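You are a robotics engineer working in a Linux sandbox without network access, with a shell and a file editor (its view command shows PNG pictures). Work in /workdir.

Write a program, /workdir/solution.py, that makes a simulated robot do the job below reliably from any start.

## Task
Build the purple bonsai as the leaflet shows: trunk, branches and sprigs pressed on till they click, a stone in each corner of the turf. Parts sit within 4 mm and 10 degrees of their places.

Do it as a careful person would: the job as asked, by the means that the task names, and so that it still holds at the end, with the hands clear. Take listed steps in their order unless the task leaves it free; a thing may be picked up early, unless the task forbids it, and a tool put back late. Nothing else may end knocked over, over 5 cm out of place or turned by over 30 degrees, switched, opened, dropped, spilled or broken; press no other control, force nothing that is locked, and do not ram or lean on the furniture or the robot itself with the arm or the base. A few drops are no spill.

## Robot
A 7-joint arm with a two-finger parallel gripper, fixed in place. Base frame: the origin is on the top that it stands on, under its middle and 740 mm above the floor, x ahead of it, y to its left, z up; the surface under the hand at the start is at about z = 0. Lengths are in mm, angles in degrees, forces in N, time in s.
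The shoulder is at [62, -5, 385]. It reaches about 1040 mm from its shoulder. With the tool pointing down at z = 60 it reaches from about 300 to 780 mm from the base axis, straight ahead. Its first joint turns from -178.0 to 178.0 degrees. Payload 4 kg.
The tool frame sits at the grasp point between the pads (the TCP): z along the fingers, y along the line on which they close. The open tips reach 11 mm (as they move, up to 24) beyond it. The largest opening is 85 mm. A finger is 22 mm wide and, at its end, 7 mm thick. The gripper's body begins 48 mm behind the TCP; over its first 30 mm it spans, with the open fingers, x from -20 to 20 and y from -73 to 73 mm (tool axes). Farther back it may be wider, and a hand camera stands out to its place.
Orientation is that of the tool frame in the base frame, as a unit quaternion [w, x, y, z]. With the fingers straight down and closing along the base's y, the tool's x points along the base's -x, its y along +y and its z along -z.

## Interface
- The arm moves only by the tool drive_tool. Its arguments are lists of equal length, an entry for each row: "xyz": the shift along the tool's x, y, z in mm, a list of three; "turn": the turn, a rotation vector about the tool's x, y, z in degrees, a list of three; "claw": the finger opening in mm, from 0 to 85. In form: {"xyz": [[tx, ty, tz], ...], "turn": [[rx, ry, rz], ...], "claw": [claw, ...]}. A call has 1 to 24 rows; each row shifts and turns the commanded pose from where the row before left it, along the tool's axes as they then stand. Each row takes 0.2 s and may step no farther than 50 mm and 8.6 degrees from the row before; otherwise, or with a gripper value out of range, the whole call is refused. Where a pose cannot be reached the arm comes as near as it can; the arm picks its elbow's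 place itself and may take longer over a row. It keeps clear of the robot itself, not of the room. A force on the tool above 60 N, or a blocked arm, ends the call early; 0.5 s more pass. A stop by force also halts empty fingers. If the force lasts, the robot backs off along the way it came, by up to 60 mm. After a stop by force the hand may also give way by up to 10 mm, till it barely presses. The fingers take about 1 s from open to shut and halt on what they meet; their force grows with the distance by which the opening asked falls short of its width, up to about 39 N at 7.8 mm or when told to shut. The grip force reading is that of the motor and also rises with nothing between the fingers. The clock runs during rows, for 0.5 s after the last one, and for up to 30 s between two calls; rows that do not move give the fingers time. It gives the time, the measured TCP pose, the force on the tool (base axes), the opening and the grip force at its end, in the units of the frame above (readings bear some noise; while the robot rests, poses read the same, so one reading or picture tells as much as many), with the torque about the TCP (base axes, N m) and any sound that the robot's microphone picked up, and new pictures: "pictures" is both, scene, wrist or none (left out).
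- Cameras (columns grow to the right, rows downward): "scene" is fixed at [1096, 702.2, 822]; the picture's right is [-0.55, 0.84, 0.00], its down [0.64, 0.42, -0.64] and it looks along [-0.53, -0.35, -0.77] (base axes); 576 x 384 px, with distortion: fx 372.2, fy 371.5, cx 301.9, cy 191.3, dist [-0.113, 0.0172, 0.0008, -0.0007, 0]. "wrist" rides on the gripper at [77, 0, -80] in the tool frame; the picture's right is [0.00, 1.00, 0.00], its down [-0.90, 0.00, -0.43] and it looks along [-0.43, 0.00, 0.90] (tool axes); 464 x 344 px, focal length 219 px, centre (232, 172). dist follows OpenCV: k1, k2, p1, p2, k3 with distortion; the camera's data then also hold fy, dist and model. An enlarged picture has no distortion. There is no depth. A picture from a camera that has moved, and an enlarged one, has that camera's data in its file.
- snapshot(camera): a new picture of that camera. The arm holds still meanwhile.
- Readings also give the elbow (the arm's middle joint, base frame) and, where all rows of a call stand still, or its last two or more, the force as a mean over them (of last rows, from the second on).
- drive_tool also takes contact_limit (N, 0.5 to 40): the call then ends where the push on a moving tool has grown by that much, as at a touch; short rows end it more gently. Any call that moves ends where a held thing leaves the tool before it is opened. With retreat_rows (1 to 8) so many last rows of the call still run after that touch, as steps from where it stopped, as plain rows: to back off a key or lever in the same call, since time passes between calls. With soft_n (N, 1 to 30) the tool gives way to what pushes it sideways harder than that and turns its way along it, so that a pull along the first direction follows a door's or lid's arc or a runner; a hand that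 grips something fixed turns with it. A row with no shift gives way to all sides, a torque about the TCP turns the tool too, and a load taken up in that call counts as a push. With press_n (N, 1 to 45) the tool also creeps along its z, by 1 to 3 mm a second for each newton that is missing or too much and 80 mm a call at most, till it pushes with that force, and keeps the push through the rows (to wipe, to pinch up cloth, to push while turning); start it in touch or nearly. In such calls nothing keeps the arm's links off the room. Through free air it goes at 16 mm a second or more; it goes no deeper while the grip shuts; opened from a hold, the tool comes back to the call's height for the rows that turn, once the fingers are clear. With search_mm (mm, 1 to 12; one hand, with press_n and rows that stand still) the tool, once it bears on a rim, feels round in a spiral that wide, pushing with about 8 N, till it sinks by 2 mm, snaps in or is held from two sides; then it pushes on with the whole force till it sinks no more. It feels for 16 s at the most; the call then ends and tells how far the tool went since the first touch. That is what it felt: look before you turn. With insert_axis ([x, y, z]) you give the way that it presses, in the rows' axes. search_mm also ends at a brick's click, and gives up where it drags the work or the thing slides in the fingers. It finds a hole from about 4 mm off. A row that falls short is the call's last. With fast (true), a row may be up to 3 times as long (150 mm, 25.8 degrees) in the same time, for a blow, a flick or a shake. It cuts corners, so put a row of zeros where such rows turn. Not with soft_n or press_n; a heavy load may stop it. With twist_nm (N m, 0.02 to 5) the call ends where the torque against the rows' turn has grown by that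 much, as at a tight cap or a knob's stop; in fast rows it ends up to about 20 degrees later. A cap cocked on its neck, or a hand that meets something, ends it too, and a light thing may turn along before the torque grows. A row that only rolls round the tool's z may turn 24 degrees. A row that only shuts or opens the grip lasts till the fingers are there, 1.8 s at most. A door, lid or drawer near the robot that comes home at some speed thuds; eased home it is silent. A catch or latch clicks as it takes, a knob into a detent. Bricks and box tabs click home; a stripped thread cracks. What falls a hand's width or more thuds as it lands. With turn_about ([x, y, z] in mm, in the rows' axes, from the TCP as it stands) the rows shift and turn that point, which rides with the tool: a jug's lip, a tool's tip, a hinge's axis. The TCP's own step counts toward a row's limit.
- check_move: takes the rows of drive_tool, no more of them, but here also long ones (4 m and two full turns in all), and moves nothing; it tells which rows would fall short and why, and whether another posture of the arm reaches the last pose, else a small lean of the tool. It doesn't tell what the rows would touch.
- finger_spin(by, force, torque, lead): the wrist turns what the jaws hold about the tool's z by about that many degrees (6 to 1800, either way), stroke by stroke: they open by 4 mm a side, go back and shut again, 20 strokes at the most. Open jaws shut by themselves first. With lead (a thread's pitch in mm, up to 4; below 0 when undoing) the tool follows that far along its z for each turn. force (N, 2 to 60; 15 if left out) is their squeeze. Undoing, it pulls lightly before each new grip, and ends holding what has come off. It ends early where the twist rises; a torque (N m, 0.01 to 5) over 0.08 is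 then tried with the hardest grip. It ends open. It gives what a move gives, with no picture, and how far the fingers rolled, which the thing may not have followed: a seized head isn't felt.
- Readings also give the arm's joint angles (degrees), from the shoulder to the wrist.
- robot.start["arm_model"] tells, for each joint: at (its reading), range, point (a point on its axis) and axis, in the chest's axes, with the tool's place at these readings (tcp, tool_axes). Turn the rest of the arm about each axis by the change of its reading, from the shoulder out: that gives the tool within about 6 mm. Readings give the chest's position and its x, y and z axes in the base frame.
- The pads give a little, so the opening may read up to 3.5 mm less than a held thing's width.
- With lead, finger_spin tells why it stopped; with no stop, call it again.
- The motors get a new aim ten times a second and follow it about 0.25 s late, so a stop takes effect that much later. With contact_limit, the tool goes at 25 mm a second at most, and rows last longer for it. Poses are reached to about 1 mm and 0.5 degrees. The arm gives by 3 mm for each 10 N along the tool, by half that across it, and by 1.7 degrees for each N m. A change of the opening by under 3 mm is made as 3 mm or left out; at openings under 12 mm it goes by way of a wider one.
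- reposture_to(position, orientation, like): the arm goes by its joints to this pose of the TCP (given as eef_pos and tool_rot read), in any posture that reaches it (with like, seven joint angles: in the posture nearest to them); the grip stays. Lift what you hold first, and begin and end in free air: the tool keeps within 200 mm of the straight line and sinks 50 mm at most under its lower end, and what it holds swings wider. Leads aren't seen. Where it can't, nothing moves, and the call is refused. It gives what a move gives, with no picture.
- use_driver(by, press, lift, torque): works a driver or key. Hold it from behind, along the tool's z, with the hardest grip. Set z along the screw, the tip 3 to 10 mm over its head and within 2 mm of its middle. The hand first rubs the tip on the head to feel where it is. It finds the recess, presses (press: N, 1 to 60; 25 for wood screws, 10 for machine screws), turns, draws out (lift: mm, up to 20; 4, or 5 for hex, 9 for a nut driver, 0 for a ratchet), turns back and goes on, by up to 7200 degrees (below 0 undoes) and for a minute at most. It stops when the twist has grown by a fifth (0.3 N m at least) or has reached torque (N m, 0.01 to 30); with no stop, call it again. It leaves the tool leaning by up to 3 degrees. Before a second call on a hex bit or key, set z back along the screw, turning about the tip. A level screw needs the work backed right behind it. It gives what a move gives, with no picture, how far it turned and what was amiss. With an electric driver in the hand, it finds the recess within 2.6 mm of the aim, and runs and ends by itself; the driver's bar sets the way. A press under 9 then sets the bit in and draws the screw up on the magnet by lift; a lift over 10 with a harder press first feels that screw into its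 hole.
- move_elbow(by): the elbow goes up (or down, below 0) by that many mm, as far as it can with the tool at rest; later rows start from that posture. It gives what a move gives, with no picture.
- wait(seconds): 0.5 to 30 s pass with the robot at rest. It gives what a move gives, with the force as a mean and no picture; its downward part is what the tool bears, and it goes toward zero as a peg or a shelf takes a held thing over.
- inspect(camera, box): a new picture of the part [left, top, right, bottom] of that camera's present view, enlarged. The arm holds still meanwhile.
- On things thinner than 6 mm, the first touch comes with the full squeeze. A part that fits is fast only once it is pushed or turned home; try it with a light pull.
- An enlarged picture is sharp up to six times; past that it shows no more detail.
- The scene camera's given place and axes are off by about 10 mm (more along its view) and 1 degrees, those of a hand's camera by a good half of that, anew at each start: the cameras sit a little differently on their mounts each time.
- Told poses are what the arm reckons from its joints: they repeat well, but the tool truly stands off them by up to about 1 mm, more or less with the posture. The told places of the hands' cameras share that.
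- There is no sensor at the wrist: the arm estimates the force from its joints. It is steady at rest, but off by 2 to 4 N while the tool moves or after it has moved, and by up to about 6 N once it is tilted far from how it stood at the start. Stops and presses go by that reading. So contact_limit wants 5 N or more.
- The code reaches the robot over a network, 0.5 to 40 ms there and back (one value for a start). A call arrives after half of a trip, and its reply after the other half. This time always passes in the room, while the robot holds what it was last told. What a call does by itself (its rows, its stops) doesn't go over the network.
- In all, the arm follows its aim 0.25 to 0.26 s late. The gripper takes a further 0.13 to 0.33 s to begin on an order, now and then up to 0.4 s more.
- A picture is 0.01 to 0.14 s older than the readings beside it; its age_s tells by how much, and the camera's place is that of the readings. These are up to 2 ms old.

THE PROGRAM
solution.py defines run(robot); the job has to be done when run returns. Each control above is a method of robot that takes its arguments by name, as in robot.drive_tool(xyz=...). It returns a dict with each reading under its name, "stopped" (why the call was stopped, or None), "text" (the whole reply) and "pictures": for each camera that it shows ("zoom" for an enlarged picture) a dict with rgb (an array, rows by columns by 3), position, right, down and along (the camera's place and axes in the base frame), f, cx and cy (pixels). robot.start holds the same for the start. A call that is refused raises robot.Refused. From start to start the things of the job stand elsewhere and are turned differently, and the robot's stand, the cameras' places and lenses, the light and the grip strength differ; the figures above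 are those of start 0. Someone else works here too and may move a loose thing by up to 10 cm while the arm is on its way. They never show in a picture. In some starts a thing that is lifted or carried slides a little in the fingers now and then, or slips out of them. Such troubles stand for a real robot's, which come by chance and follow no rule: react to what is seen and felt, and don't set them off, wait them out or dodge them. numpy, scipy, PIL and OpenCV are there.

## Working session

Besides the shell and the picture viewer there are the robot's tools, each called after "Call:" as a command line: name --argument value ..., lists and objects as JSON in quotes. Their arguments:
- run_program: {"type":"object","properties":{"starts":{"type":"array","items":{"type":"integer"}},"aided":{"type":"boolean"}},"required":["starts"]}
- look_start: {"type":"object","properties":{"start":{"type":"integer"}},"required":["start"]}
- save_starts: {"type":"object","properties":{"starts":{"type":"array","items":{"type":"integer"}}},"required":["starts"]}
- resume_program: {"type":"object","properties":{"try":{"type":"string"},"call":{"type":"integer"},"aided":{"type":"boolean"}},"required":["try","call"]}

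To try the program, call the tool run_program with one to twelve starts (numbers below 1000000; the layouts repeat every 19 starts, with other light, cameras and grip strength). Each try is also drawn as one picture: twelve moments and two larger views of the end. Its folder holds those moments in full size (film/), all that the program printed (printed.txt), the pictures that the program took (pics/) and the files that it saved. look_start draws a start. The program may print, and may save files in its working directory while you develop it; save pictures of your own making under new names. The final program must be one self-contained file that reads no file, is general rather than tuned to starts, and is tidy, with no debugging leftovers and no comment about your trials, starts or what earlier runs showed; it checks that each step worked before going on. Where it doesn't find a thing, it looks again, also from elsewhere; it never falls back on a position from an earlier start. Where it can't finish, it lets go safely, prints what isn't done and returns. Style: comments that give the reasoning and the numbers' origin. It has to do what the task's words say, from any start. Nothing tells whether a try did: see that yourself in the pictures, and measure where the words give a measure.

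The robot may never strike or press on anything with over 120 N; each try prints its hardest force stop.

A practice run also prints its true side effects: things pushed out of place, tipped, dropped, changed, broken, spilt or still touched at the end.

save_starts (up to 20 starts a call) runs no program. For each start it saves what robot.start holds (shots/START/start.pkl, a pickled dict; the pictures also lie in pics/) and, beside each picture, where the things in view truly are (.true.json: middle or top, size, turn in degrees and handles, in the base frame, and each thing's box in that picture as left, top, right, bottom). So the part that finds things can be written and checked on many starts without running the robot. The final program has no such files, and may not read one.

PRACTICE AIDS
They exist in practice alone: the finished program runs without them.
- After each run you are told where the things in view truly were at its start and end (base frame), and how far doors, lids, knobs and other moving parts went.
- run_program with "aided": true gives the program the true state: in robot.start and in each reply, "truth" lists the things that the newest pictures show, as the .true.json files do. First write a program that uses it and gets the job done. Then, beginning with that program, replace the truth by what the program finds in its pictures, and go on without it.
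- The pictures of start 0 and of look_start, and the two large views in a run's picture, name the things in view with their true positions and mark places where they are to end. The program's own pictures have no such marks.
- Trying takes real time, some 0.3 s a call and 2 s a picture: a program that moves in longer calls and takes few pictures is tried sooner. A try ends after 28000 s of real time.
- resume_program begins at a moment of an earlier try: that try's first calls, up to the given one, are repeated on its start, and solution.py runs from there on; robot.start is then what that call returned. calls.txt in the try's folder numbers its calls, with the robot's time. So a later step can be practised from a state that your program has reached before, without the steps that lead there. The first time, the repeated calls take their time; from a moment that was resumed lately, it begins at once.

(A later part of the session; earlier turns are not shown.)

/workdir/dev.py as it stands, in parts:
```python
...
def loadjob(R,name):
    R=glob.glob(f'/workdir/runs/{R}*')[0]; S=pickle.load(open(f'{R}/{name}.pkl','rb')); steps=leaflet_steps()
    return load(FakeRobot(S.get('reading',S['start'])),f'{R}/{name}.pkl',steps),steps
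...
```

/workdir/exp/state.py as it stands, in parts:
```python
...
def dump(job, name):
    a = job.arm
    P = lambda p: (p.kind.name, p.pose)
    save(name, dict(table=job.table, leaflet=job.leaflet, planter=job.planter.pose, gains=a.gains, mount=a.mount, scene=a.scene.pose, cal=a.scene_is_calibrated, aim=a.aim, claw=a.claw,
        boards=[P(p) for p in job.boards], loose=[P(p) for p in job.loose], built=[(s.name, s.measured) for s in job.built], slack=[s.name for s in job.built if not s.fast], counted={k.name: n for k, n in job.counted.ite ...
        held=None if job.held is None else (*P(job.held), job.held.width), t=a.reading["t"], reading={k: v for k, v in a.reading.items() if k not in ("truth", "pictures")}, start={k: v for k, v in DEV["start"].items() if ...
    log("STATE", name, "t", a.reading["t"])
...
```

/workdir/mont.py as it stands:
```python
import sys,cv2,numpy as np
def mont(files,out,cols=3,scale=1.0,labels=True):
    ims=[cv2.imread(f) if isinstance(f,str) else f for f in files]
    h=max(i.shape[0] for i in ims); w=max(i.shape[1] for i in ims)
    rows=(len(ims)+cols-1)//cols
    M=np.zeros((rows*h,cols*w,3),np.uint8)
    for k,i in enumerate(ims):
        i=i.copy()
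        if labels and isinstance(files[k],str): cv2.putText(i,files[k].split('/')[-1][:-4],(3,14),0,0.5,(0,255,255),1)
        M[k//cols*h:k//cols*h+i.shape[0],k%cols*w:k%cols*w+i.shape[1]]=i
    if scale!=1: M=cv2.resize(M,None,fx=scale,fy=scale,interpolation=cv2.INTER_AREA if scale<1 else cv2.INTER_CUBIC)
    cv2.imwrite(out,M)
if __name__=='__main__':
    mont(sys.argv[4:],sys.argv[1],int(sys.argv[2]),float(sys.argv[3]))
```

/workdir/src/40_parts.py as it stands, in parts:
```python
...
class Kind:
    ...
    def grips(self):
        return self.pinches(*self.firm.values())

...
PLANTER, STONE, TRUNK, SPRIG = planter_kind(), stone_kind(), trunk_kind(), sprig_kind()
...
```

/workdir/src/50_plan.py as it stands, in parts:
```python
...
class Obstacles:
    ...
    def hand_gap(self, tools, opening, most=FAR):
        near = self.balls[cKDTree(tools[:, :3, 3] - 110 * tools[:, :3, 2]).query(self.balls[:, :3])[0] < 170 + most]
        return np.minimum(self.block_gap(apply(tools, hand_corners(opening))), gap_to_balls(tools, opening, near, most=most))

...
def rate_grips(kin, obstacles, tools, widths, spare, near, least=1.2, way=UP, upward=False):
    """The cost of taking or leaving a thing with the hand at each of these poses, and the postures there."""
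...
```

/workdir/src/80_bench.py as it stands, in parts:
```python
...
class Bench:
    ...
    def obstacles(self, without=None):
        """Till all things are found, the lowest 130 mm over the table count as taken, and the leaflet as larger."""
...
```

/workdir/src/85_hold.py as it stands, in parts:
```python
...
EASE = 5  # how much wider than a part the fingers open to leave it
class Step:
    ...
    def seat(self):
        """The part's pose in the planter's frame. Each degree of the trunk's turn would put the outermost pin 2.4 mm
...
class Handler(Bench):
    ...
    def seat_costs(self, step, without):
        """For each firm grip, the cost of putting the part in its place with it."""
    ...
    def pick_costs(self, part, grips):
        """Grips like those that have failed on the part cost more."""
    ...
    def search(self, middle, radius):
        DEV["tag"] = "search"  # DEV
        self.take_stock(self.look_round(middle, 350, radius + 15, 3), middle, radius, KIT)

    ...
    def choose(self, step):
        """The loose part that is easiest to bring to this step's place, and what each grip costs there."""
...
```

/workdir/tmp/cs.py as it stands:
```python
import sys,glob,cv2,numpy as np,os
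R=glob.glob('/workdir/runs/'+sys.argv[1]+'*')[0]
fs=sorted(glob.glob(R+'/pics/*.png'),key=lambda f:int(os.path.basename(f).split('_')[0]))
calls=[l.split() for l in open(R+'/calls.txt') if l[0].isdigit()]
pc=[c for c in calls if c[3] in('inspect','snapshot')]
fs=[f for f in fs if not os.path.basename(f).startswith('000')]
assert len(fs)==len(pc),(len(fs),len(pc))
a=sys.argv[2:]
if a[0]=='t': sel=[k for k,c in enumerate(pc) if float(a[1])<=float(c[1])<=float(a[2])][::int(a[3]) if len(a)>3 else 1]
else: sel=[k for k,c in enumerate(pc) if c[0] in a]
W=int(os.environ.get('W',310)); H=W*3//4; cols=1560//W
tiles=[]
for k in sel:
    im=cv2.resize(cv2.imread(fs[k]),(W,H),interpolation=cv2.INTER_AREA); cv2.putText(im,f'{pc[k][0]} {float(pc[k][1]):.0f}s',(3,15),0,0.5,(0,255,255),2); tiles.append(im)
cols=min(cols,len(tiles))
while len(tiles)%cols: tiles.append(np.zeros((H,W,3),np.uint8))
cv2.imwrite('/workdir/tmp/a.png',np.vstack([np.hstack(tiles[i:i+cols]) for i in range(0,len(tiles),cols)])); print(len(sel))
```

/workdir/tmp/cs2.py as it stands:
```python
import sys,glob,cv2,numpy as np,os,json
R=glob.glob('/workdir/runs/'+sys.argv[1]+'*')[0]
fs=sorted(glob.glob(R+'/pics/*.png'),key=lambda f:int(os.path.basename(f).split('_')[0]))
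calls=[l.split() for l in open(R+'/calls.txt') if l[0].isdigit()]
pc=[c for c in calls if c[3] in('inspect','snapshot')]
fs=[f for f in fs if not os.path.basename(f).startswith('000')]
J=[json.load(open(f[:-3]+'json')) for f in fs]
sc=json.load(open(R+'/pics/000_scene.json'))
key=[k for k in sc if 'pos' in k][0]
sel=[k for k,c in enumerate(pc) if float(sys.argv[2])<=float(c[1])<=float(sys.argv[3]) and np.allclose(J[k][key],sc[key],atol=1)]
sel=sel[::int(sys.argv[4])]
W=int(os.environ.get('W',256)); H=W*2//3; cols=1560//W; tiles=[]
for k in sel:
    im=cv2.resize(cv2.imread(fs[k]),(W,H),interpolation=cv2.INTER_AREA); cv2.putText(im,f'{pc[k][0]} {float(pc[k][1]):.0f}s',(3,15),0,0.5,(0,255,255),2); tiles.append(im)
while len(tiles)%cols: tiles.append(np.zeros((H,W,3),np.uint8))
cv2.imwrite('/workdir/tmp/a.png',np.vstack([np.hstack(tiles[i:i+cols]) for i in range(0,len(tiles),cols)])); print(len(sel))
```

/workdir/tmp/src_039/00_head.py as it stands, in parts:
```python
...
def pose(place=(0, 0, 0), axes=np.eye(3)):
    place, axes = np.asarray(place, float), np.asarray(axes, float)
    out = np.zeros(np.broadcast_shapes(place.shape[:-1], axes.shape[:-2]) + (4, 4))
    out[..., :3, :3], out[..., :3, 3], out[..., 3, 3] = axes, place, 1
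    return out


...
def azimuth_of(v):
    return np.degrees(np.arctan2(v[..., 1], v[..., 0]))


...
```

View /workdir/tmp/a.png

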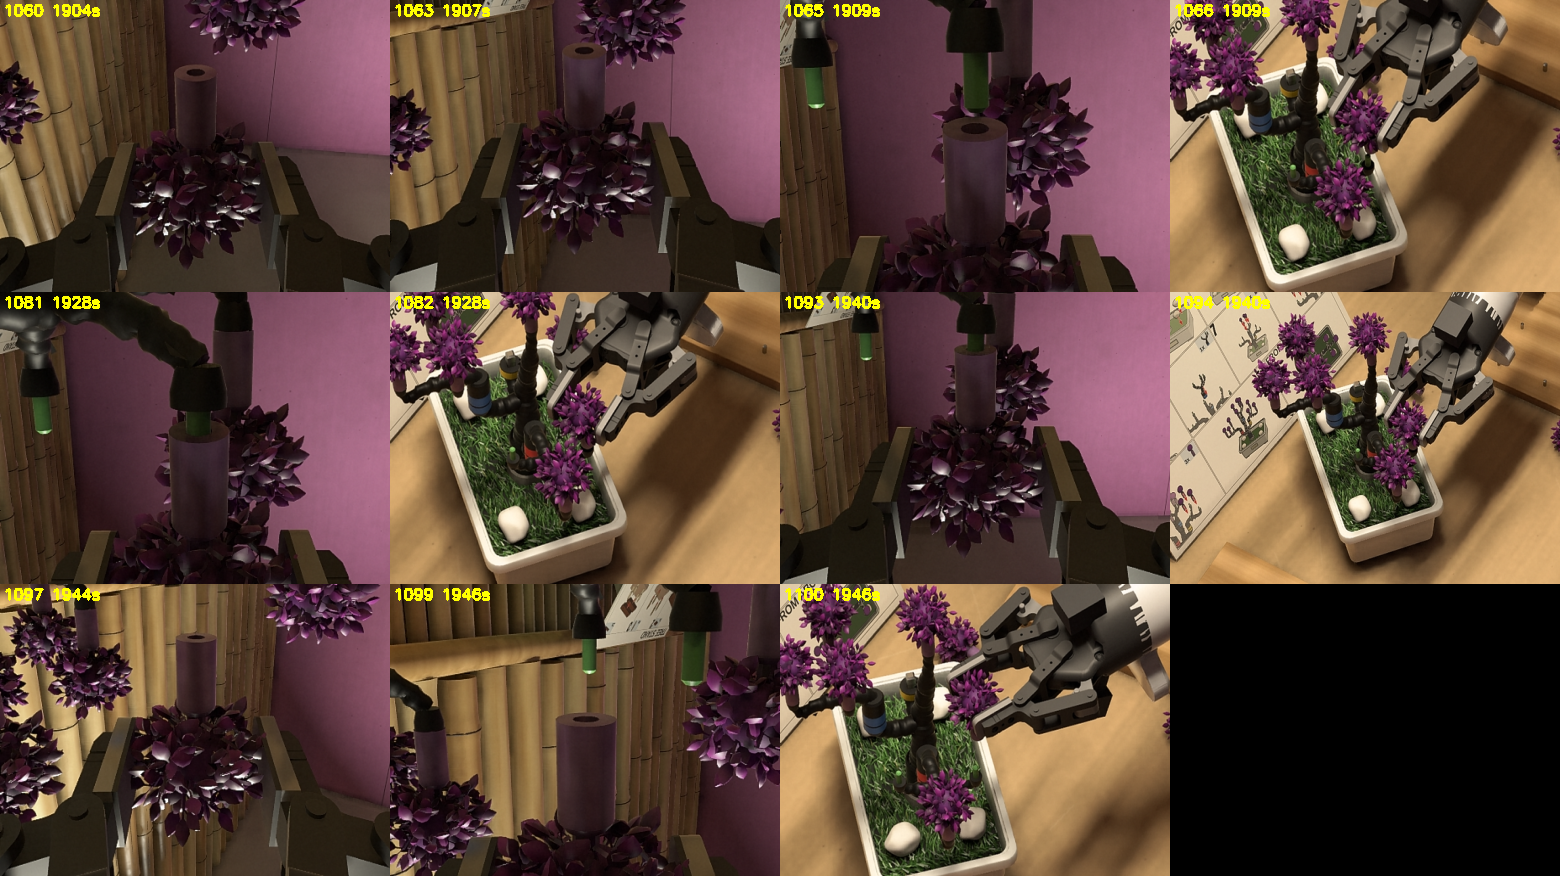

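```bash
cd /workdir; awk '$2>2120 && $2<2420 {printf "%s:%.0f:%s ", $1,$2,substr($4,1,1)}' runs/046_start106/calls.txt; W=312 python tmp/cs.py 046_start106 t 2130 2420
```

```text
1204:2126:r 1205:2128:r 1206:2130:r 1207:2131:r 1208:2133:r 1209:2136:r 1210:2138:r 1211:2140:r 1212:2141:w 1213:2141:i 1214:2142:r 1215:2143:w 1216:2143:i 1217:2145:d 1218:2145:i 1219:2145:i 1220:2146:d 1221:2150:d 1222:2151:w 1223:2152:d 1224:2153:d 1225:2155:d 1226:2156:d 1227:2157:d 1228:2158:d 1229:2159:d 1230:2160:d 1231:2162:d 1232:2163:d 1233:2165:d 1234:2166:d 1235:2168:w 1236:2169:d 1237:2170:d 1238:2172:d 1239:2173:d 1240:2174:w 1241:2175:d 1242:2176:d 1243:2179:d 1244:2180:d 1245:2181:w 1246:2182:d 1247:2183:d 1248:2186:d 1249:2187:w 1250:2189:d 1251:2190:d 1252:2191:d 1253:2192:d 1254:2194:d 1255:2195:d 1256:2196:d 1257:2197:d 1258:2198:d 1259:2200:d 1260:2202:d 1261:2203:d 1262:2204:w 1263:2205:d 1264:2207:d 1265:2210:d 1266:2211:w 1267:2211:i 1268:2211:i 1269:2212:d 1270:2214:d 1271:2215:d 1272:2216:d 1273:2218:d 1274:2218:d 1275:2219:d 1276:2220:d 1277:2224:d 1278:2225:w 1279:2225:i 1280:2225:i 1281:2226:r 1282:2227:w 1283:2227:i 1284:2228:d 1285:2228:i 1286:2228:i 1287:2230:d 1288:2233:d 1289:2234:w 1290:2236:d 1291:2237:d 1292:2238:d 1293:2240:d 1294:2241:d 1295:2242:d 1296:2243:d 1297:2244:d 1298:2245:d 1299:2247:d 1300:2249:d 1301:2250:d 1302:2251:w 1303:2252:d 1304:2253:d 1305:2255:d 1306:2256:d 1307:2257:w 1308:2259:d 1309:2260:d 1310:2263:d 1311:2264:w 1312:2265:d 1313:2266:d 1314:2268:d 1315:2269:d 1316:2270:d 1317:2271:d 1318:2272:d 1319:2273:d 1320:2275:d 1321:2276:d 1322:2278:d 1323:2280:d 1324:2281:w 1325:2282:d 1326:2283:d 1327:2285:d 1328:2287:d 1329:2288:w 1330:2289:d 1331:2290:d 1332:2292:d 1333:2294:d 1334:2295:w 1335:2296:d 1336:2297:d 1337:2299:d 1338:2301:d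 1339:2302:w 1340:2303:d 1341:2304:d 1342:2306:d 1343:2307:d 1344:2308:w 1345:2309:d 1346:2310:d 1347:2312:d 1348:2314:d 1349:2315:w 1350:2316:d 1351:2318:d 1352:2319:w 1353:2319:i 1354:2319:i 1355:2320:r 1356:2321:w 1357:2321:i 1358:2322:d 1359:2322:i 1360:2322:i 1361:2324:d 1362:2327:d 1363:2328:w 1364:2330:d 1365:2331:d 1366:2334:d 1367:2336:d 1368:2336:w 1369:2336:i 1370:2336:i 1371:2338:d 1372:2339:d 1373:2340:d 1374:2342:d 1375:2343:d 1376:2344:d 1377:2345:d 1378:2346:w 1379:2346:i 1380:2346:i 1381:2348:d 1382:2350:d 1383:2351:d 1384:2352:w 1385:2353:d 1386:2355:d 1387:2356:r 1388:2358:r 1389:2360:r 1390:2362:d 1391:2364:d 1392:2365:d 1393:2367:d 1394:2368:r 1395:2370:r 1396:2372:r 1397:2374:r 1398:2375:w 1399:2375:i 1400:2378:r 1401:2380:r 1402:2383:r 1403:2385:r 1404:2387:r 1405:2389:r 1406:2390:w 1407:2390:i 1408:2393:r 1409:2394:w 1410:2394:i 1411:2398:r 1412:2400:r 1413:2403:r 1414:2406:r 1415:2408:r 1416:2409:w 1417:2409:i 1418:2412:r 1419:2413:w 1420:2413:i 1421:2415:r 1422:2417:r 1423:2418:w 1424:2418:i 26
```

View /workdir/tmp/a.png

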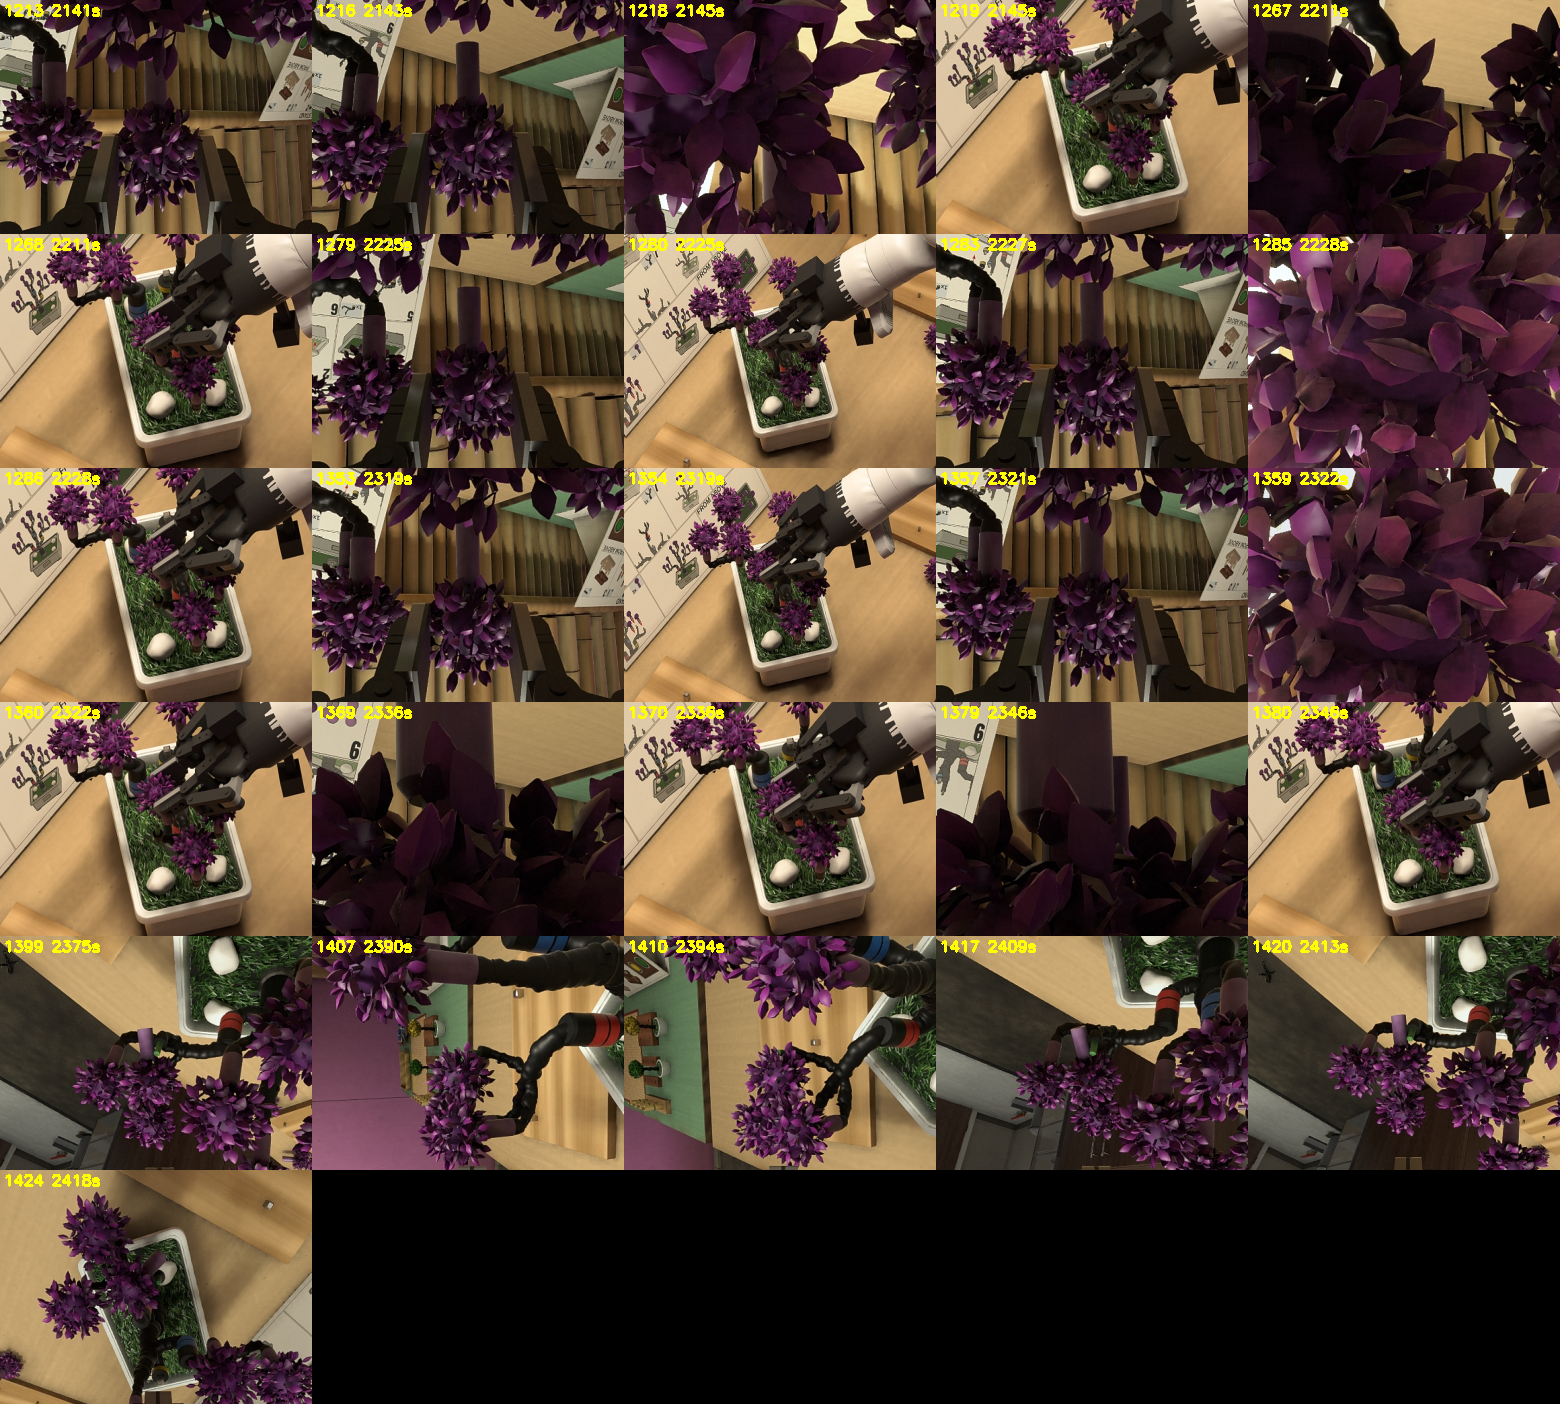

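```bash
cd /workdir; cat > tmp/t54.py <<'E'
import re,glob,collections
rows=[]
for f in sorted(glob.glob('/workdir/runs/03[5-9]*/log.txt')+glob.glob('/workdir/runs/04*/log.txt')):
    name='';cur=None;b=None
    for l in open(f):
        if '=====' in l: name=l.split('=====')[1].strip()
        if 'sprig' not in name: continue
        m=re.search(r' bring \[(.*?)\] \d+ (\S+)',l)
        if m and m[2]!='False': b=(float(m[1].split()[0]),float(m[2]))
        if 'line up:' in l:
            m=re.search(r'match (\S+) (\[.*?\]) target (\[.*?\]) match (\S+) (\[.*?\]) doubt \((.*?)\)',l)
            cur=dict(run=f.split('/')[3],t=l[:5],name=name,b=b,doubt=m[6],seen=(m[2],m[5]),n=0,snap=False,forced=False,above=False); rows.append(cur)
        if cur:
            if ' aimed ' in l: cur['n']+=1
            if 'snap' in l: cur['snap']=True
            if 'FORCED' in l: cur['forced']=True
            if ' presses ' in l: cur['above']=True
            if 'STATE done' in l or 'TROUBLE' in l: cur=None
rows=[r for r in rows if not r['forced'] and r['b']]
print(len(rows))
for lo,hi in ((0,.3),(.3,1),(1,2),(2,3),(3,9)):
    R=[r for r in rows if lo<=r['b'][1]<hi]; print(lo,hi,len(R),'aims',sorted(collections.Counter(r['n'] for r in R).items()),'no snap',sum(not r['snap'] for r in R),'above',sum(r['above'] for r in R))
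for r in rows:
    if r['n']>3 or not r['snap'] or r['b'][1]>=2.5: print(*r.values())
E
python tmp/t54.py
```

```text
183
0 0.3 119 aims [(1, 101), (2, 13), (3, 3), (5, 1), (6, 1)] no snap 3 above 0
0.3 1 15 aims [(1, 13), (3, 1), (5, 1)] no snap 0 above 0
1 2 18 aims [(1, 17), (3, 1)] no snap 0 above 0
2 3 27 aims [(1, 22), (2, 2), (3, 2), (5, 1)] no snap 0 above 0
3 9 4 aims [(1, 4)] no snap 0 above 0
037_start53 1907  sprig 3 on the long branch (6.0, 3.8675585949527393) 1.5, 0.6 ('[56]', '[27]') 1 True False False
037_start67 1403  sprig 3 on the long branch (5.8, 4.248093446719672) 1.5, 0.6 ('[44]', '[59]') 1 True False False
037_start73 1317  sprig 3 on the long branch (5.7, 3.1839858612625784) 1.5, 0.6 ('[54]', '[44]') 1 True False False
038_start62 1072  sprig 3 on the forked branch (1.5, 0.9343980153401692) 1.5, 0.6 ('[55]', '[73]') 5 True False False
038_start79 1616  sprig 3 on the short branch (1.0, 0.0) 1.5, 0.6 ('[73]', '[52]') 2 False False False
038_start89 1564  sprig 3 on the long branch (6.1, 4.016816803214082) 1.5, 1.5 ('[52]', '[8]') 1 True False False
040_start120  973  sprig 1 on the trunk (2.5, 2.0) 3.5, 0.6 ('[63]', '[75]') 5 True False False
043_start11 1659  sprig 3 on the forked branch (0.4, 0.0) 1.5, 0.6 ('[55]', '[63]') 1 False False False
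044_start15 2183  sprig 1 on the short branch (0.7, 0.10534657765337307) 1.5, 0.6 ('[43]', '[32]') 5 True False False
045_start15 1872  sprig 1 on the short branch (0.9, 0.057224990023851285) 3.5, 0.6 ('[56]', '[46]') 2 False False False
045_start15 2226  sprig 2 on the short branch (6.1, 0.0) 3.5, 0.6 ('[32]', '[76]') 6 True False False
```

```bash
cd /workdir; cat > tmp/t55.py <<'E'
import sys; sys.path.insert(0,'/workdir')
from dev import *
import itertools
B={}
for f in sorted(glob.glob('/workdir/runs/0[34]*/bench.pkl')): B[int(f.split('start')[1].split('/')[0])%19]=f.split('/')[3]
print(sorted(B))
out={}
for n in sorted(B)[int(sys.argv[1])::2]:
    job,steps=loadjob(B[n],'bench'); job.loose=[]
    g=SPRIG.grips; ok=g['tool'][:,2,2]>-0.88
    def cost(before,s):
        job.built=list(before)
        return job.seat_costs(s,None)[ok].min()
    row=[]; t=time.time()
    for a,b in ((8,12),(12,15),(15,18)):
        G=steps[a:b]; C={}
        for s in range(len(G)):
            others=[k for k in range(len(G)) if k!=s]
            for r in range(len(G)):
                for sub in itertools.combinations(others,r): C[frozenset(sub),s]=cost(steps[:a]+[G[k] for k in sub],G[s])
        out[n,a]=C
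        tot=lambda p:[C[frozenset(p[:i]),p[i]] for i in range(len(p))]
        best=min(itertools.permutations(range(len(G))),key=lambda p:sum(np.square(tot(p))))
        row.append('%s | %s %s'%(np.round(tot(tuple(range(len(G)))),1),''.join(map(str,best)),np.round(tot(best),1)))
    print(n,'yaw %.0f'%azimuth_of(job.planter.pose[:3,0]),' || '.join(row),'%.0fs'%(time.time()-t),flush=True)
pickle.dump(out,open('/workdir/tmp/order%s.pkl'%sys.argv[1],'wb'))
E
(timeout 560 python tmp/t55.py 0 > tmp/o0.txt &  timeout 560 python tmp/t55.py 1 > tmp/o1.txt; wait); cat tmp/o0.txt tmp/o1.txt
```

```text
[0, 1, 2, 3, 4, 5, 6, 7, 8, 9, 10, 11, 12, 13, 14, 15, 16, 17, 18]
0 yaw 180 [0.6 0.9 1.2 0.7] | 3120 [0.6 0.6 0.7 0.9] || [0.5 1.3 2. ] | 102 [1.  0.7 2. ] || [1.  1.1 1.6] | 120 [1.1 1.4 1.3] 15s
2 yaw -178 [0.4 0.5 1.3 0.4] | 2103 [0.4 0.4 1.  0.4] || [0.5 0.6 2.9] | 021 [0.5 1.5 1. ] || [0.5 1.6 1.8] | 021 [0.5 1.2 1.8] 15s
4 yaw 180 [0.4 0.5 1.2 0.4] | 2103 [0.4 0.4 1.  0.4] || [0.5 0.8 1.9] | 102 [0.5 0.5 1.9] || [0.5 1.6 1.9] | 021 [0.5 1.4 1.8] 15s
6 yaw 135 [0.4 0.5 1.  0.4] | 1203 [0.4 0.4 0.9 0.4] || [0.6 0.6 3.1] | 021 [0.6 2.2 1.4] || [0.3 0.9 1.4] | 102 [0.7 0.6 1.4] 14s
8 yaw 176 [0.6 0.6 0.9 0.6] | 0123 [0.6 0.6 0.9 0.6] || [0.5 1.  1.7] | 021 [0.5 1.4 1.3] || [0.7 0.9 0.9] | 102 [0.7 0.7 0.9] 15s
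10 yaw 180 [0.6 0.7 1.2 0.6] | 1203 [0.5 0.7 0.9 0.6] || [0.4 1.1 2.4] | 021 [0.4 1.4 1.5] || [0.8 1.  2.1] | 102 [0.7 0.8 2.1] 15s
12 yaw -180 [0.4 0.7 1.  0.4] | 1203 [0.4 0.4 0.9 0.4] || [0.3 1.4 2.5] | 021 [0.3 2.2 1.7] || [0.8 0.8 1.1] | 102 [0.8 0.8 1.1] 14s
14 yaw 180 [0.3 0.6 1.1 0.3] | 0123 [0.3 0.6 1.1 0.3] || [0.5 0.9 1.8] | 102 [0.4 0.5 1.8] || [0.4 1.7 1.8] | 210 [0.8 0.8 1.6] 15s
16 yaw 180 [0.5 0.8 0.9 0.6] | 3120 [0.5 0.5 0.5 0.9] || [0.6 1.2 2.6] | 021 [0.6 2.  1.2] || [0.8 0.8 0.9] | 210 [0.7 0.7 0.9] 15s
18 yaw -59 [0.5 0.9 0.8 0.3] | 1032 [0.4 0.5 0.3 0.8] || [0.4 1.7 1.5] | 012 [0.4 1.7 1.5] || [0.3 0.7 1.1] | 102 [0.3 0.3 1.1] 15s
[0, 1, 2, 3, 4, 5, 6, 7, 8, 9, 10, 11, 12, 13, 14, 15, 16, 17, 18]
1 yaw -179 [0.5 0.8 1.1 0.7] | 3102 [0.7 0.5 0.5 1.1] || [0.6 1.3 3.4] | 021 [0.6 2.  1.5] || [0.9 0.8 1. ] | 012 [0.9 0.8 1. ] 15s
3 yaw -136 [0.6 0.6 0.7 0.7] | 0123 [0.6 0.6 0.7 0.7] || [0.6 0.7 1.2] | 201 [0.7 0.6 0.7] || [0.7 1.1 1. ] | 201 [0.7 0.7 1.1] 14s
5 yaw 119 [0.7 0.8 0.9 0.7] | 1032 [0.7 0.7 0.6 0.9] || [0.5 1.3 3.2] | 021 [0.5 1.9 1.3] || [0.7 0.7 0.8] | 012 [0.7 0.7 0.8] 14s
7 yaw -180 [0.5 1.1 1.4 0.5] | 2103 [0.5 0.5 1.4 0.5] || [0.7 1.2 3. ] | 021 [0.7 1.8 1.3] || [0.7 1.8 2.2] | 201 [1.3 0.7 1.8] 15s
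9 yaw -99 [0.5 0.6 0.7 0.6] | 0312 [0.5 0.6 0.6 0.7] || [0.5 0.6 0.8] | 201 [0.5 0.5 0.6] || [0.6 0.7 0.7] | 102 [0.6 0.6 0.7] 15s
11 yaw -126 [0.6 0.7 1.2 0.7] | 0213 [0.6 1.  0.8 0.7] || [0.8 0.8 1.2] | 201 [0.8 1.1 0.8] || [0.8 0.8 0.9] | 102 [0.7 0.8 0.9] 15s
13 yaw -178 [0.4 0.4 0.7 0.4] | 0123 [0.4 0.4 0.7 0.4] || [0.3 0.8 3.1] | 021 [0.3 1.6 1.1] || [0.5 0.9 1. ] | 102 [0.6 0.6 1. ] 13s
15 yaw -180 [0.4 0.6 1.2 0.4] | 2130 [0.4 0.4 0.4 1.1] || [0.6 1.  2. ] | 102 [0.5 0.6 2. ] || [0.5 1.6 1.9] | 210 [1.  0.8 1.8] 15s
17 yaw 92 [1.  1.  1.4 0.6] | 0213 [1.  0.8 1.  0.6] || [0.7 0.9 1.2] | 102 [0.6 0.7 1.2] || [0.5 1.  1.4] | 102 [0.8 0.6 1.4] 14s
```

```bash
cd /workdir; cat > tmp/t56.py <<'E'
import sys; sys.path.insert(0,'/workdir')
from dev import *
B={}
for f in sorted(glob.glob('/workdir/runs/0[34]*/bench.pkl')): B[int(f.split('start')[1].split('/')[0])%19]=f.split('/')[3]
W=float(sys.argv[1]); order=[int(c) for c in sys.argv[2]]
for n in sorted(B):
    job,steps=loadjob(B[n],'bench'); job.loose=[p for p in job.loose if p.kind is SPRIG]; job.built=steps[:8]
    f=job.blindness; job.blindness=lambda *a: 2*W*f(*a)
    row=[]
    for k in order:
        s=steps[8+k]; part,seat_cost=job.choose(s); c=job.pick_costs(part,SPRIG.grips)[0]+seat_cost; g=SPRIG.grips['tool'][np.argmin(c)]
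        job.loose.remove(part); ob=job.obstacles(); goals=job.planter.pose@s.seat@s.ways; tools=goals@g
        cost,q=rate_grips(job.kin,ob,tools,np.full(len(tools),42.),EASE,job.arm.joints,-2,upward=True); b=f(tools,q,goals[0],ob); j=np.argmin(cost+b)
        clear=ob.hand_gap(tools[j:j+1],45,8)[0]
        if k>=4: row.append('%4.1f/b%.1f/c%2.0f/e%2.0f'%(c.min(),b[j],clear,np.degrees(np.arcsin(-g[2,2]))))
        job.built.append(s)
    print('%2d'%n,*row,flush=True)
E
(python tmp/t56.py 0.5 0123456789 > tmp/o0.txt &  python tmp/t56.py 1.2 0123456789 > tmp/o1.txt; wait); cat tmp/o0.txt; echo; cat tmp/o1.txt; sed -n 85,130p src/50_plan.py
```

```text
 0  2.0/b0.0/c 8/e30  3.2/b2.0/c 8/e15  4.2/b0.6/c 6/e30  2.8/b1.4/c 8/e 0  6.4/b2.0/c 3/e 0  inf/b2.0/c-12/e-30
 1  2.0/b0.3/c 8/e30  2.8/b1.3/c 7/e45  4.3/b2.0/c 6/e30  2.3/b0.0/c 8/e 0  3.3/b0.0/c 7/e60  inf/b1.2/c-12/e-30
 2  2.0/b0.0/c 8/e30  2.6/b2.0/c 8/e 0  4.3/b0.0/c 6/e30  2.7/b0.0/c 8/e45  3.7/b0.0/c 4/e45  inf/b0.0/c-12/e-30
 3  1.8/b0.0/c 8/e45  2.0/b0.0/c 7/e30  3.5/b1.0/c 6/e45  3.1/b0.6/c 8/e15  3.1/b0.7/c 8/e 0  6.5/b0.0/c 1/e30
 4  2.1/b0.0/c 8/e30  2.8/b2.0/c 8/e15  inf/b2.0/c-10/e-30  2.0/b1.1/c 8/e 0  7.5/b1.9/c 3/e 0  inf/b0.4/c-12/e-30
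 5  1.8/b0.0/c 8/e45  3.0/b0.0/c 7/e45  5.4/b0.2/c 5/e45  1.6/b0.0/c 8/e 0  4.0/b1.3/c 5/e30  inf/b2.0/c-12/e-30
 6  3.3/b2.0/c 8/e15  4.7/b2.0/c 8/e15  7.1/b0.0/c 2/e45  inf/b0.8/c 8/e-30  inf/b0.0/c 0/e-30  3.9/b1.0/c 8/e45
 7  1.7/b0.0/c 8/e30  2.6/b2.0/c 8/e30  4.8/b0.0/c 6/e30  2.0/b0.1/c 8/e 0  6.3/b1.6/c 4/e-15  inf/b0.0/c-12/e-30
 8  2.4/b0.0/c 8/e30  3.0/b1.6/c 8/e15  3.5/b0.0/c 6/e30  2.5/b0.2/c 8/e 0  6.8/b1.2/c 5/e15  inf/b2.0/c-12/e-30
 9  1.7/b0.0/c 8/e 0  2.0/b0.0/c 6/e45  4.3/b0.4/c 4/e45  3.1/b0.0/c 8/e30  7.2/b0.0/c 8/e-15  inf/b2.0/c-12/e-30
10  2.4/b0.0/c 8/e30  5.3/b2.0/c 8/e 0  7.7/b0.1/c 5/e45  5.2/b1.4/c 8/e-15  7.5/b2.0/c 3/e-30  inf/b2.0/c-12/e-30
11  2.2/b0.0/c 8/e30  2.9/b0.0/c 8/e 0  4.9/b2.1/c 6/e45  3.8/b0.1/c 8/e30  inf/b0.3/c 8/e-30  inf/b0.0/c-12/e-30
12  1.6/b0.0/c 6/e45  3.0/b2.0/c 8/e 0  3.3/b1.2/c 6/e30  2.0/b0.6/c 8/e 0  3.2/b0.0/c 5/e45  7.6/b0.1/c 1/e30
13  2.0/b0.0/c 8/e30  2.7/b1.0/c 8/e30  inf/b0.0/c-10/e-30  1.8/b0.0/c 8/e30  2.6/b0.3/c 6/e45  6.0/b0.0/c 2/e30
14  1.7/b0.0/c 8/e30  3.0/b1.6/c 8/e 0  3.6/b0.0/c 6/e30  1.9/b0.0/c 8/e 0  4.4/b2.0/c 6/e30  inf/b0.4/c-12/e-30
15  1.7/b0.0/c 8/e30  2.9/b1.9/c 8/e 0  3.4/b0.0/c 6/e30  2.2/b0.0/c 8/e 0  4.2/b2.0/c 5/e15  inf/b0.7/c-12/e-30
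16  1.8/b0.0/c 8/e30  2.5/b1.6/c 8/e 0  4.4/b1.5/c 6/e30  inf/b1.0/c 8/e-30  inf/b1.0/c 0/e-30  inf/b1.5/c-12/e-30
17  2.8/b0.0/c 8/e45  3.9/b0.0/c 8/e60  3.7/b0.0/c 5/e45  1.7/b0.0/c 8/e 0  2.9/b0.0/c 6/e45  4.7/b0.0/c 2/e30
18  3.7/b2.0/c 8/e15  4.1/b2.0/c 8/e15  8.9/b5.0/c 1/e30  inf/b5.0/c-12/e-30  inf/b2.0/c-12/e-30  inf/b2.0/c-12/e-30

 0  2.0/b0.0/c 8/e30  4.6/b2.0/c 8/e15  4.7/b0.6/c 6/e30  3.3/b0.3/c 8/e15  7.8/b2.0/c 3/e 0  inf/b2.0/c-12/e-30
 1  2.4/b0.3/c 8/e30  3.7/b1.3/c 7/e45  5.7/b2.0/c 6/e30  2.3/b0.0/c 8/e 0  3.3/b0.0/c 7/e60  inf/b1.2/c-12/e-30
 2  2.0/b0.0/c 8/e30  4.0/b2.0/c 8/e 0  4.3/b0.0/c 6/e30  2.7/b0.0/c 8/e45  5.0/b0.0/c 4/e45  inf/b0.0/c-12/e-30
 3  1.8/b0.0/c 8/e45  2.0/b0.0/c 7/e30  5.0/b1.0/c 6/e45  3.2/b0.0/c 8/e30  2.7/b0.4/c 8/e15  inf/b2.0/c-12/e-30
 4  2.1/b0.0/c 8/e30  4.2/b2.0/c 8/e 0  inf/b2.0/c-10/e-30  2.4/b1.1/c 8/e 0  8.6/b1.3/c 4/e-15  inf/b0.4/c-12/e-30
 5  1.8/b0.0/c 8/e45  4.3/b2.0/c 8/e30  4.9/b0.2/c 5/e45  1.7/b0.0/c 8/e 0  3.4/b0.0/c 7/e45  inf/b2.0/c-12/e-30
 6  2.3/b0.0/c 8/e30  4.7/b2.0/c 8/e15  inf/b2.0/c-10/e-30  inf/b0.8/c 8/e-30  inf/b0.0/c 0/e-30  4.5/b1.0/c 8/e45
 7  1.7/b0.0/c 8/e30  4.0/b2.0/c 8/e30  4.8/b0.0/c 6/e30  2.1/b0.1/c 8/e 0  7.7/b1.6/c 4/e-15  inf/b0.0/c-12/e-30
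 8  2.4/b0.0/c 8/e30  4.2/b1.6/c 8/e15  3.5/b0.0/c 6/e30  2.8/b0.2/c 8/e 0  8.0/b1.2/c 5/e15  inf/b2.0/c-12/e-30
 9  1.7/b0.0/c 8/e 0  2.0/b0.0/c 6/e45  4.6/b0.4/c 4/e45  3.1/b0.0/c 8/e30  7.2/b0.0/c 8/e-15  inf/b2.0/c-12/e-30
10  4.6/b0.0/c 8/e45  4.3/b2.0/c 8/e 0  inf/b0.6/c-10/e-30  6.2/b1.4/c 8/e-15  8.9/b2.0/c 3/e-30  inf/b2.0/c-12/e-30
11  2.2/b0.0/c 8/e30  2.9/b0.0/c 8/e 0  6.1/b0.4/c 8/e45  3.9/b0.1/c 8/e30  inf/b0.3/c 8/e-30  inf/b0.0/c-12/e-30
12  1.6/b0.0/c 6/e45  4.4/b2.0/c 8/e 0  4.1/b1.2/c 6/e30  2.1/b0.0/c 8/e30  5.7/b1.9/c 5/e30  inf/b1.8/c-12/e-30
13  2.0/b0.0/c 8/e30  3.4/b1.0/c 8/e30  inf/b0.0/c-10/e-30  1.8/b0.0/c 8/e30  2.9/b0.3/c 6/e45  6.0/b0.0/c 2/e30
14  1.7/b0.0/c 8/e30  4.1/b1.6/c 8/e 0  3.6/b0.0/c 6/e30  1.9/b0.0/c 8/e 0  5.8/b2.0/c 6/e30  inf/b0.4/c-12/e-30
15  1.7/b0.0/c 8/e30  4.2/b1.9/c 8/e 0  3.4/b0.0/c 6/e30  2.2/b0.0/c 8/e 0  5.6/b2.0/c 5/e15  inf/b0.7/c-12/e-30
16  1.8/b0.0/c 8/e30  3.7/b1.6/c 8/e 0  5.5/b1.5/c 6/e30  inf/b1.0/c 8/e-30  inf/b1.0/c 0/e-30  inf/b1.5/c-12/e-30
17  2.8/b0.0/c 8/e45  3.9/b0.0/c 8/e60  3.7/b0.0/c 5/e45  1.7/b0.0/c 8/e 0  3.9/b0.0/c 6/e45  4.7/b0.0/c 2/e30
18  4.9/b2.0/c 8/e15  5.5/b2.0/c 8/e15 10.6/b2.0/c 1/e30  inf/b5.0/c-12/e-30  inf/b2.0/c-12/e-30  inf/b2.0/c-12/e-30
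    slack = kin.slack(q).min(0)
    fine = (slack > 3) & (np.abs(q - q[0]).max((0, 3)) < 50) & (np.abs(q[0, ..., 0]) < POLE_HEADING)
    cost = np.full(fine.shape, np.inf)
    if fine.any():
        ways = q[:, fine]
        gap_left = np.min([obstacles.arm_gap(kin, postures) for postures in ways[:2]], 0)
        # A straight wrist or elbow makes small moves of the tool into large ones of the joints.
        bent = short_of(np.abs(ways[..., 5]).min(0), 25) + short_of(ways[..., 3].min(0), 25)
        cost[fine] = np.where(gap_left > 4, 2 * short_of(slack[fine], 15) + 2 * short_of(gap_left, 30) + 2 * bent
                              + np.abs(ways[0] - near) @ JOINT_WEIGHT / 300, np.inf)
    cost += np.tile(np.abs(SWIVELS), 2) / 120
    best = cost.argmin(1)
    rows = np.arange(len(best))
    return cost[rows, best], np.nan_to_num(q[0, rows, best])


BACK_OFF, LIFT = 70.0, 40.0  # the open hand comes and goes along its fingers; the full hand goes up and down


def way_back(tools, upward=False, share=1.0):
    """From a sprig on its pin the open hand rises as it came down, which takes less reach."""
    return shifted(tools, share * (LIFT + 12) * UP) if upward else tools @ pose([0, 0, -share * BACK_OFF])


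def rate_grips(kin, obstacles, tools, widths, spare, near, least=1.2, way=UP, upward=False):
    """The cost of taking or leaving a thing with the hand at each of these poses, and the postures there."""
    clear = np.full(len(tools), 8.0)
    for width in np.unique(widths):
        for back, up, opening in ([(0, 0, width)] + [(share, 0, width + spare) for share in (0, 0.3, 0.65, 1)]
                                  + [(0, u, width) for u in (15, LIFT)]):
            rows = np.nonzero((widths == width) & (clear > least))[0]
            moved = shifted(way_back(tools[rows], upward, back), up * way)
            over_table = apply(moved, hand_corners(opening))[..., 2].min(1, initial=99) > least
            clear[rows[~over_table]] = least
            if over_table.any():
                rows = rows[over_table]
                astray = 0.04 * norm((moved[over_table] - tools[rows])[:, :3, 3])  # the farther from the part, the less is known
                clear[rows] = np.minimum(clear[rows], obstacles.hand_gap(moved[over_table], opening, 8) - astray)
    cost, q = np.full(len(tools), np.inf), np.zeros((len(tools), 7))
    rows = clear > least
    if rows.any():
        at = tools[rows]
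        cost[rows], q[rows] = best_postures(kin, obstacles, [at, way_back(at, upward), shifted(at, LIFT * way)], near)
    return cost + 4 * short_of(clear, 7) ** 2, q
```

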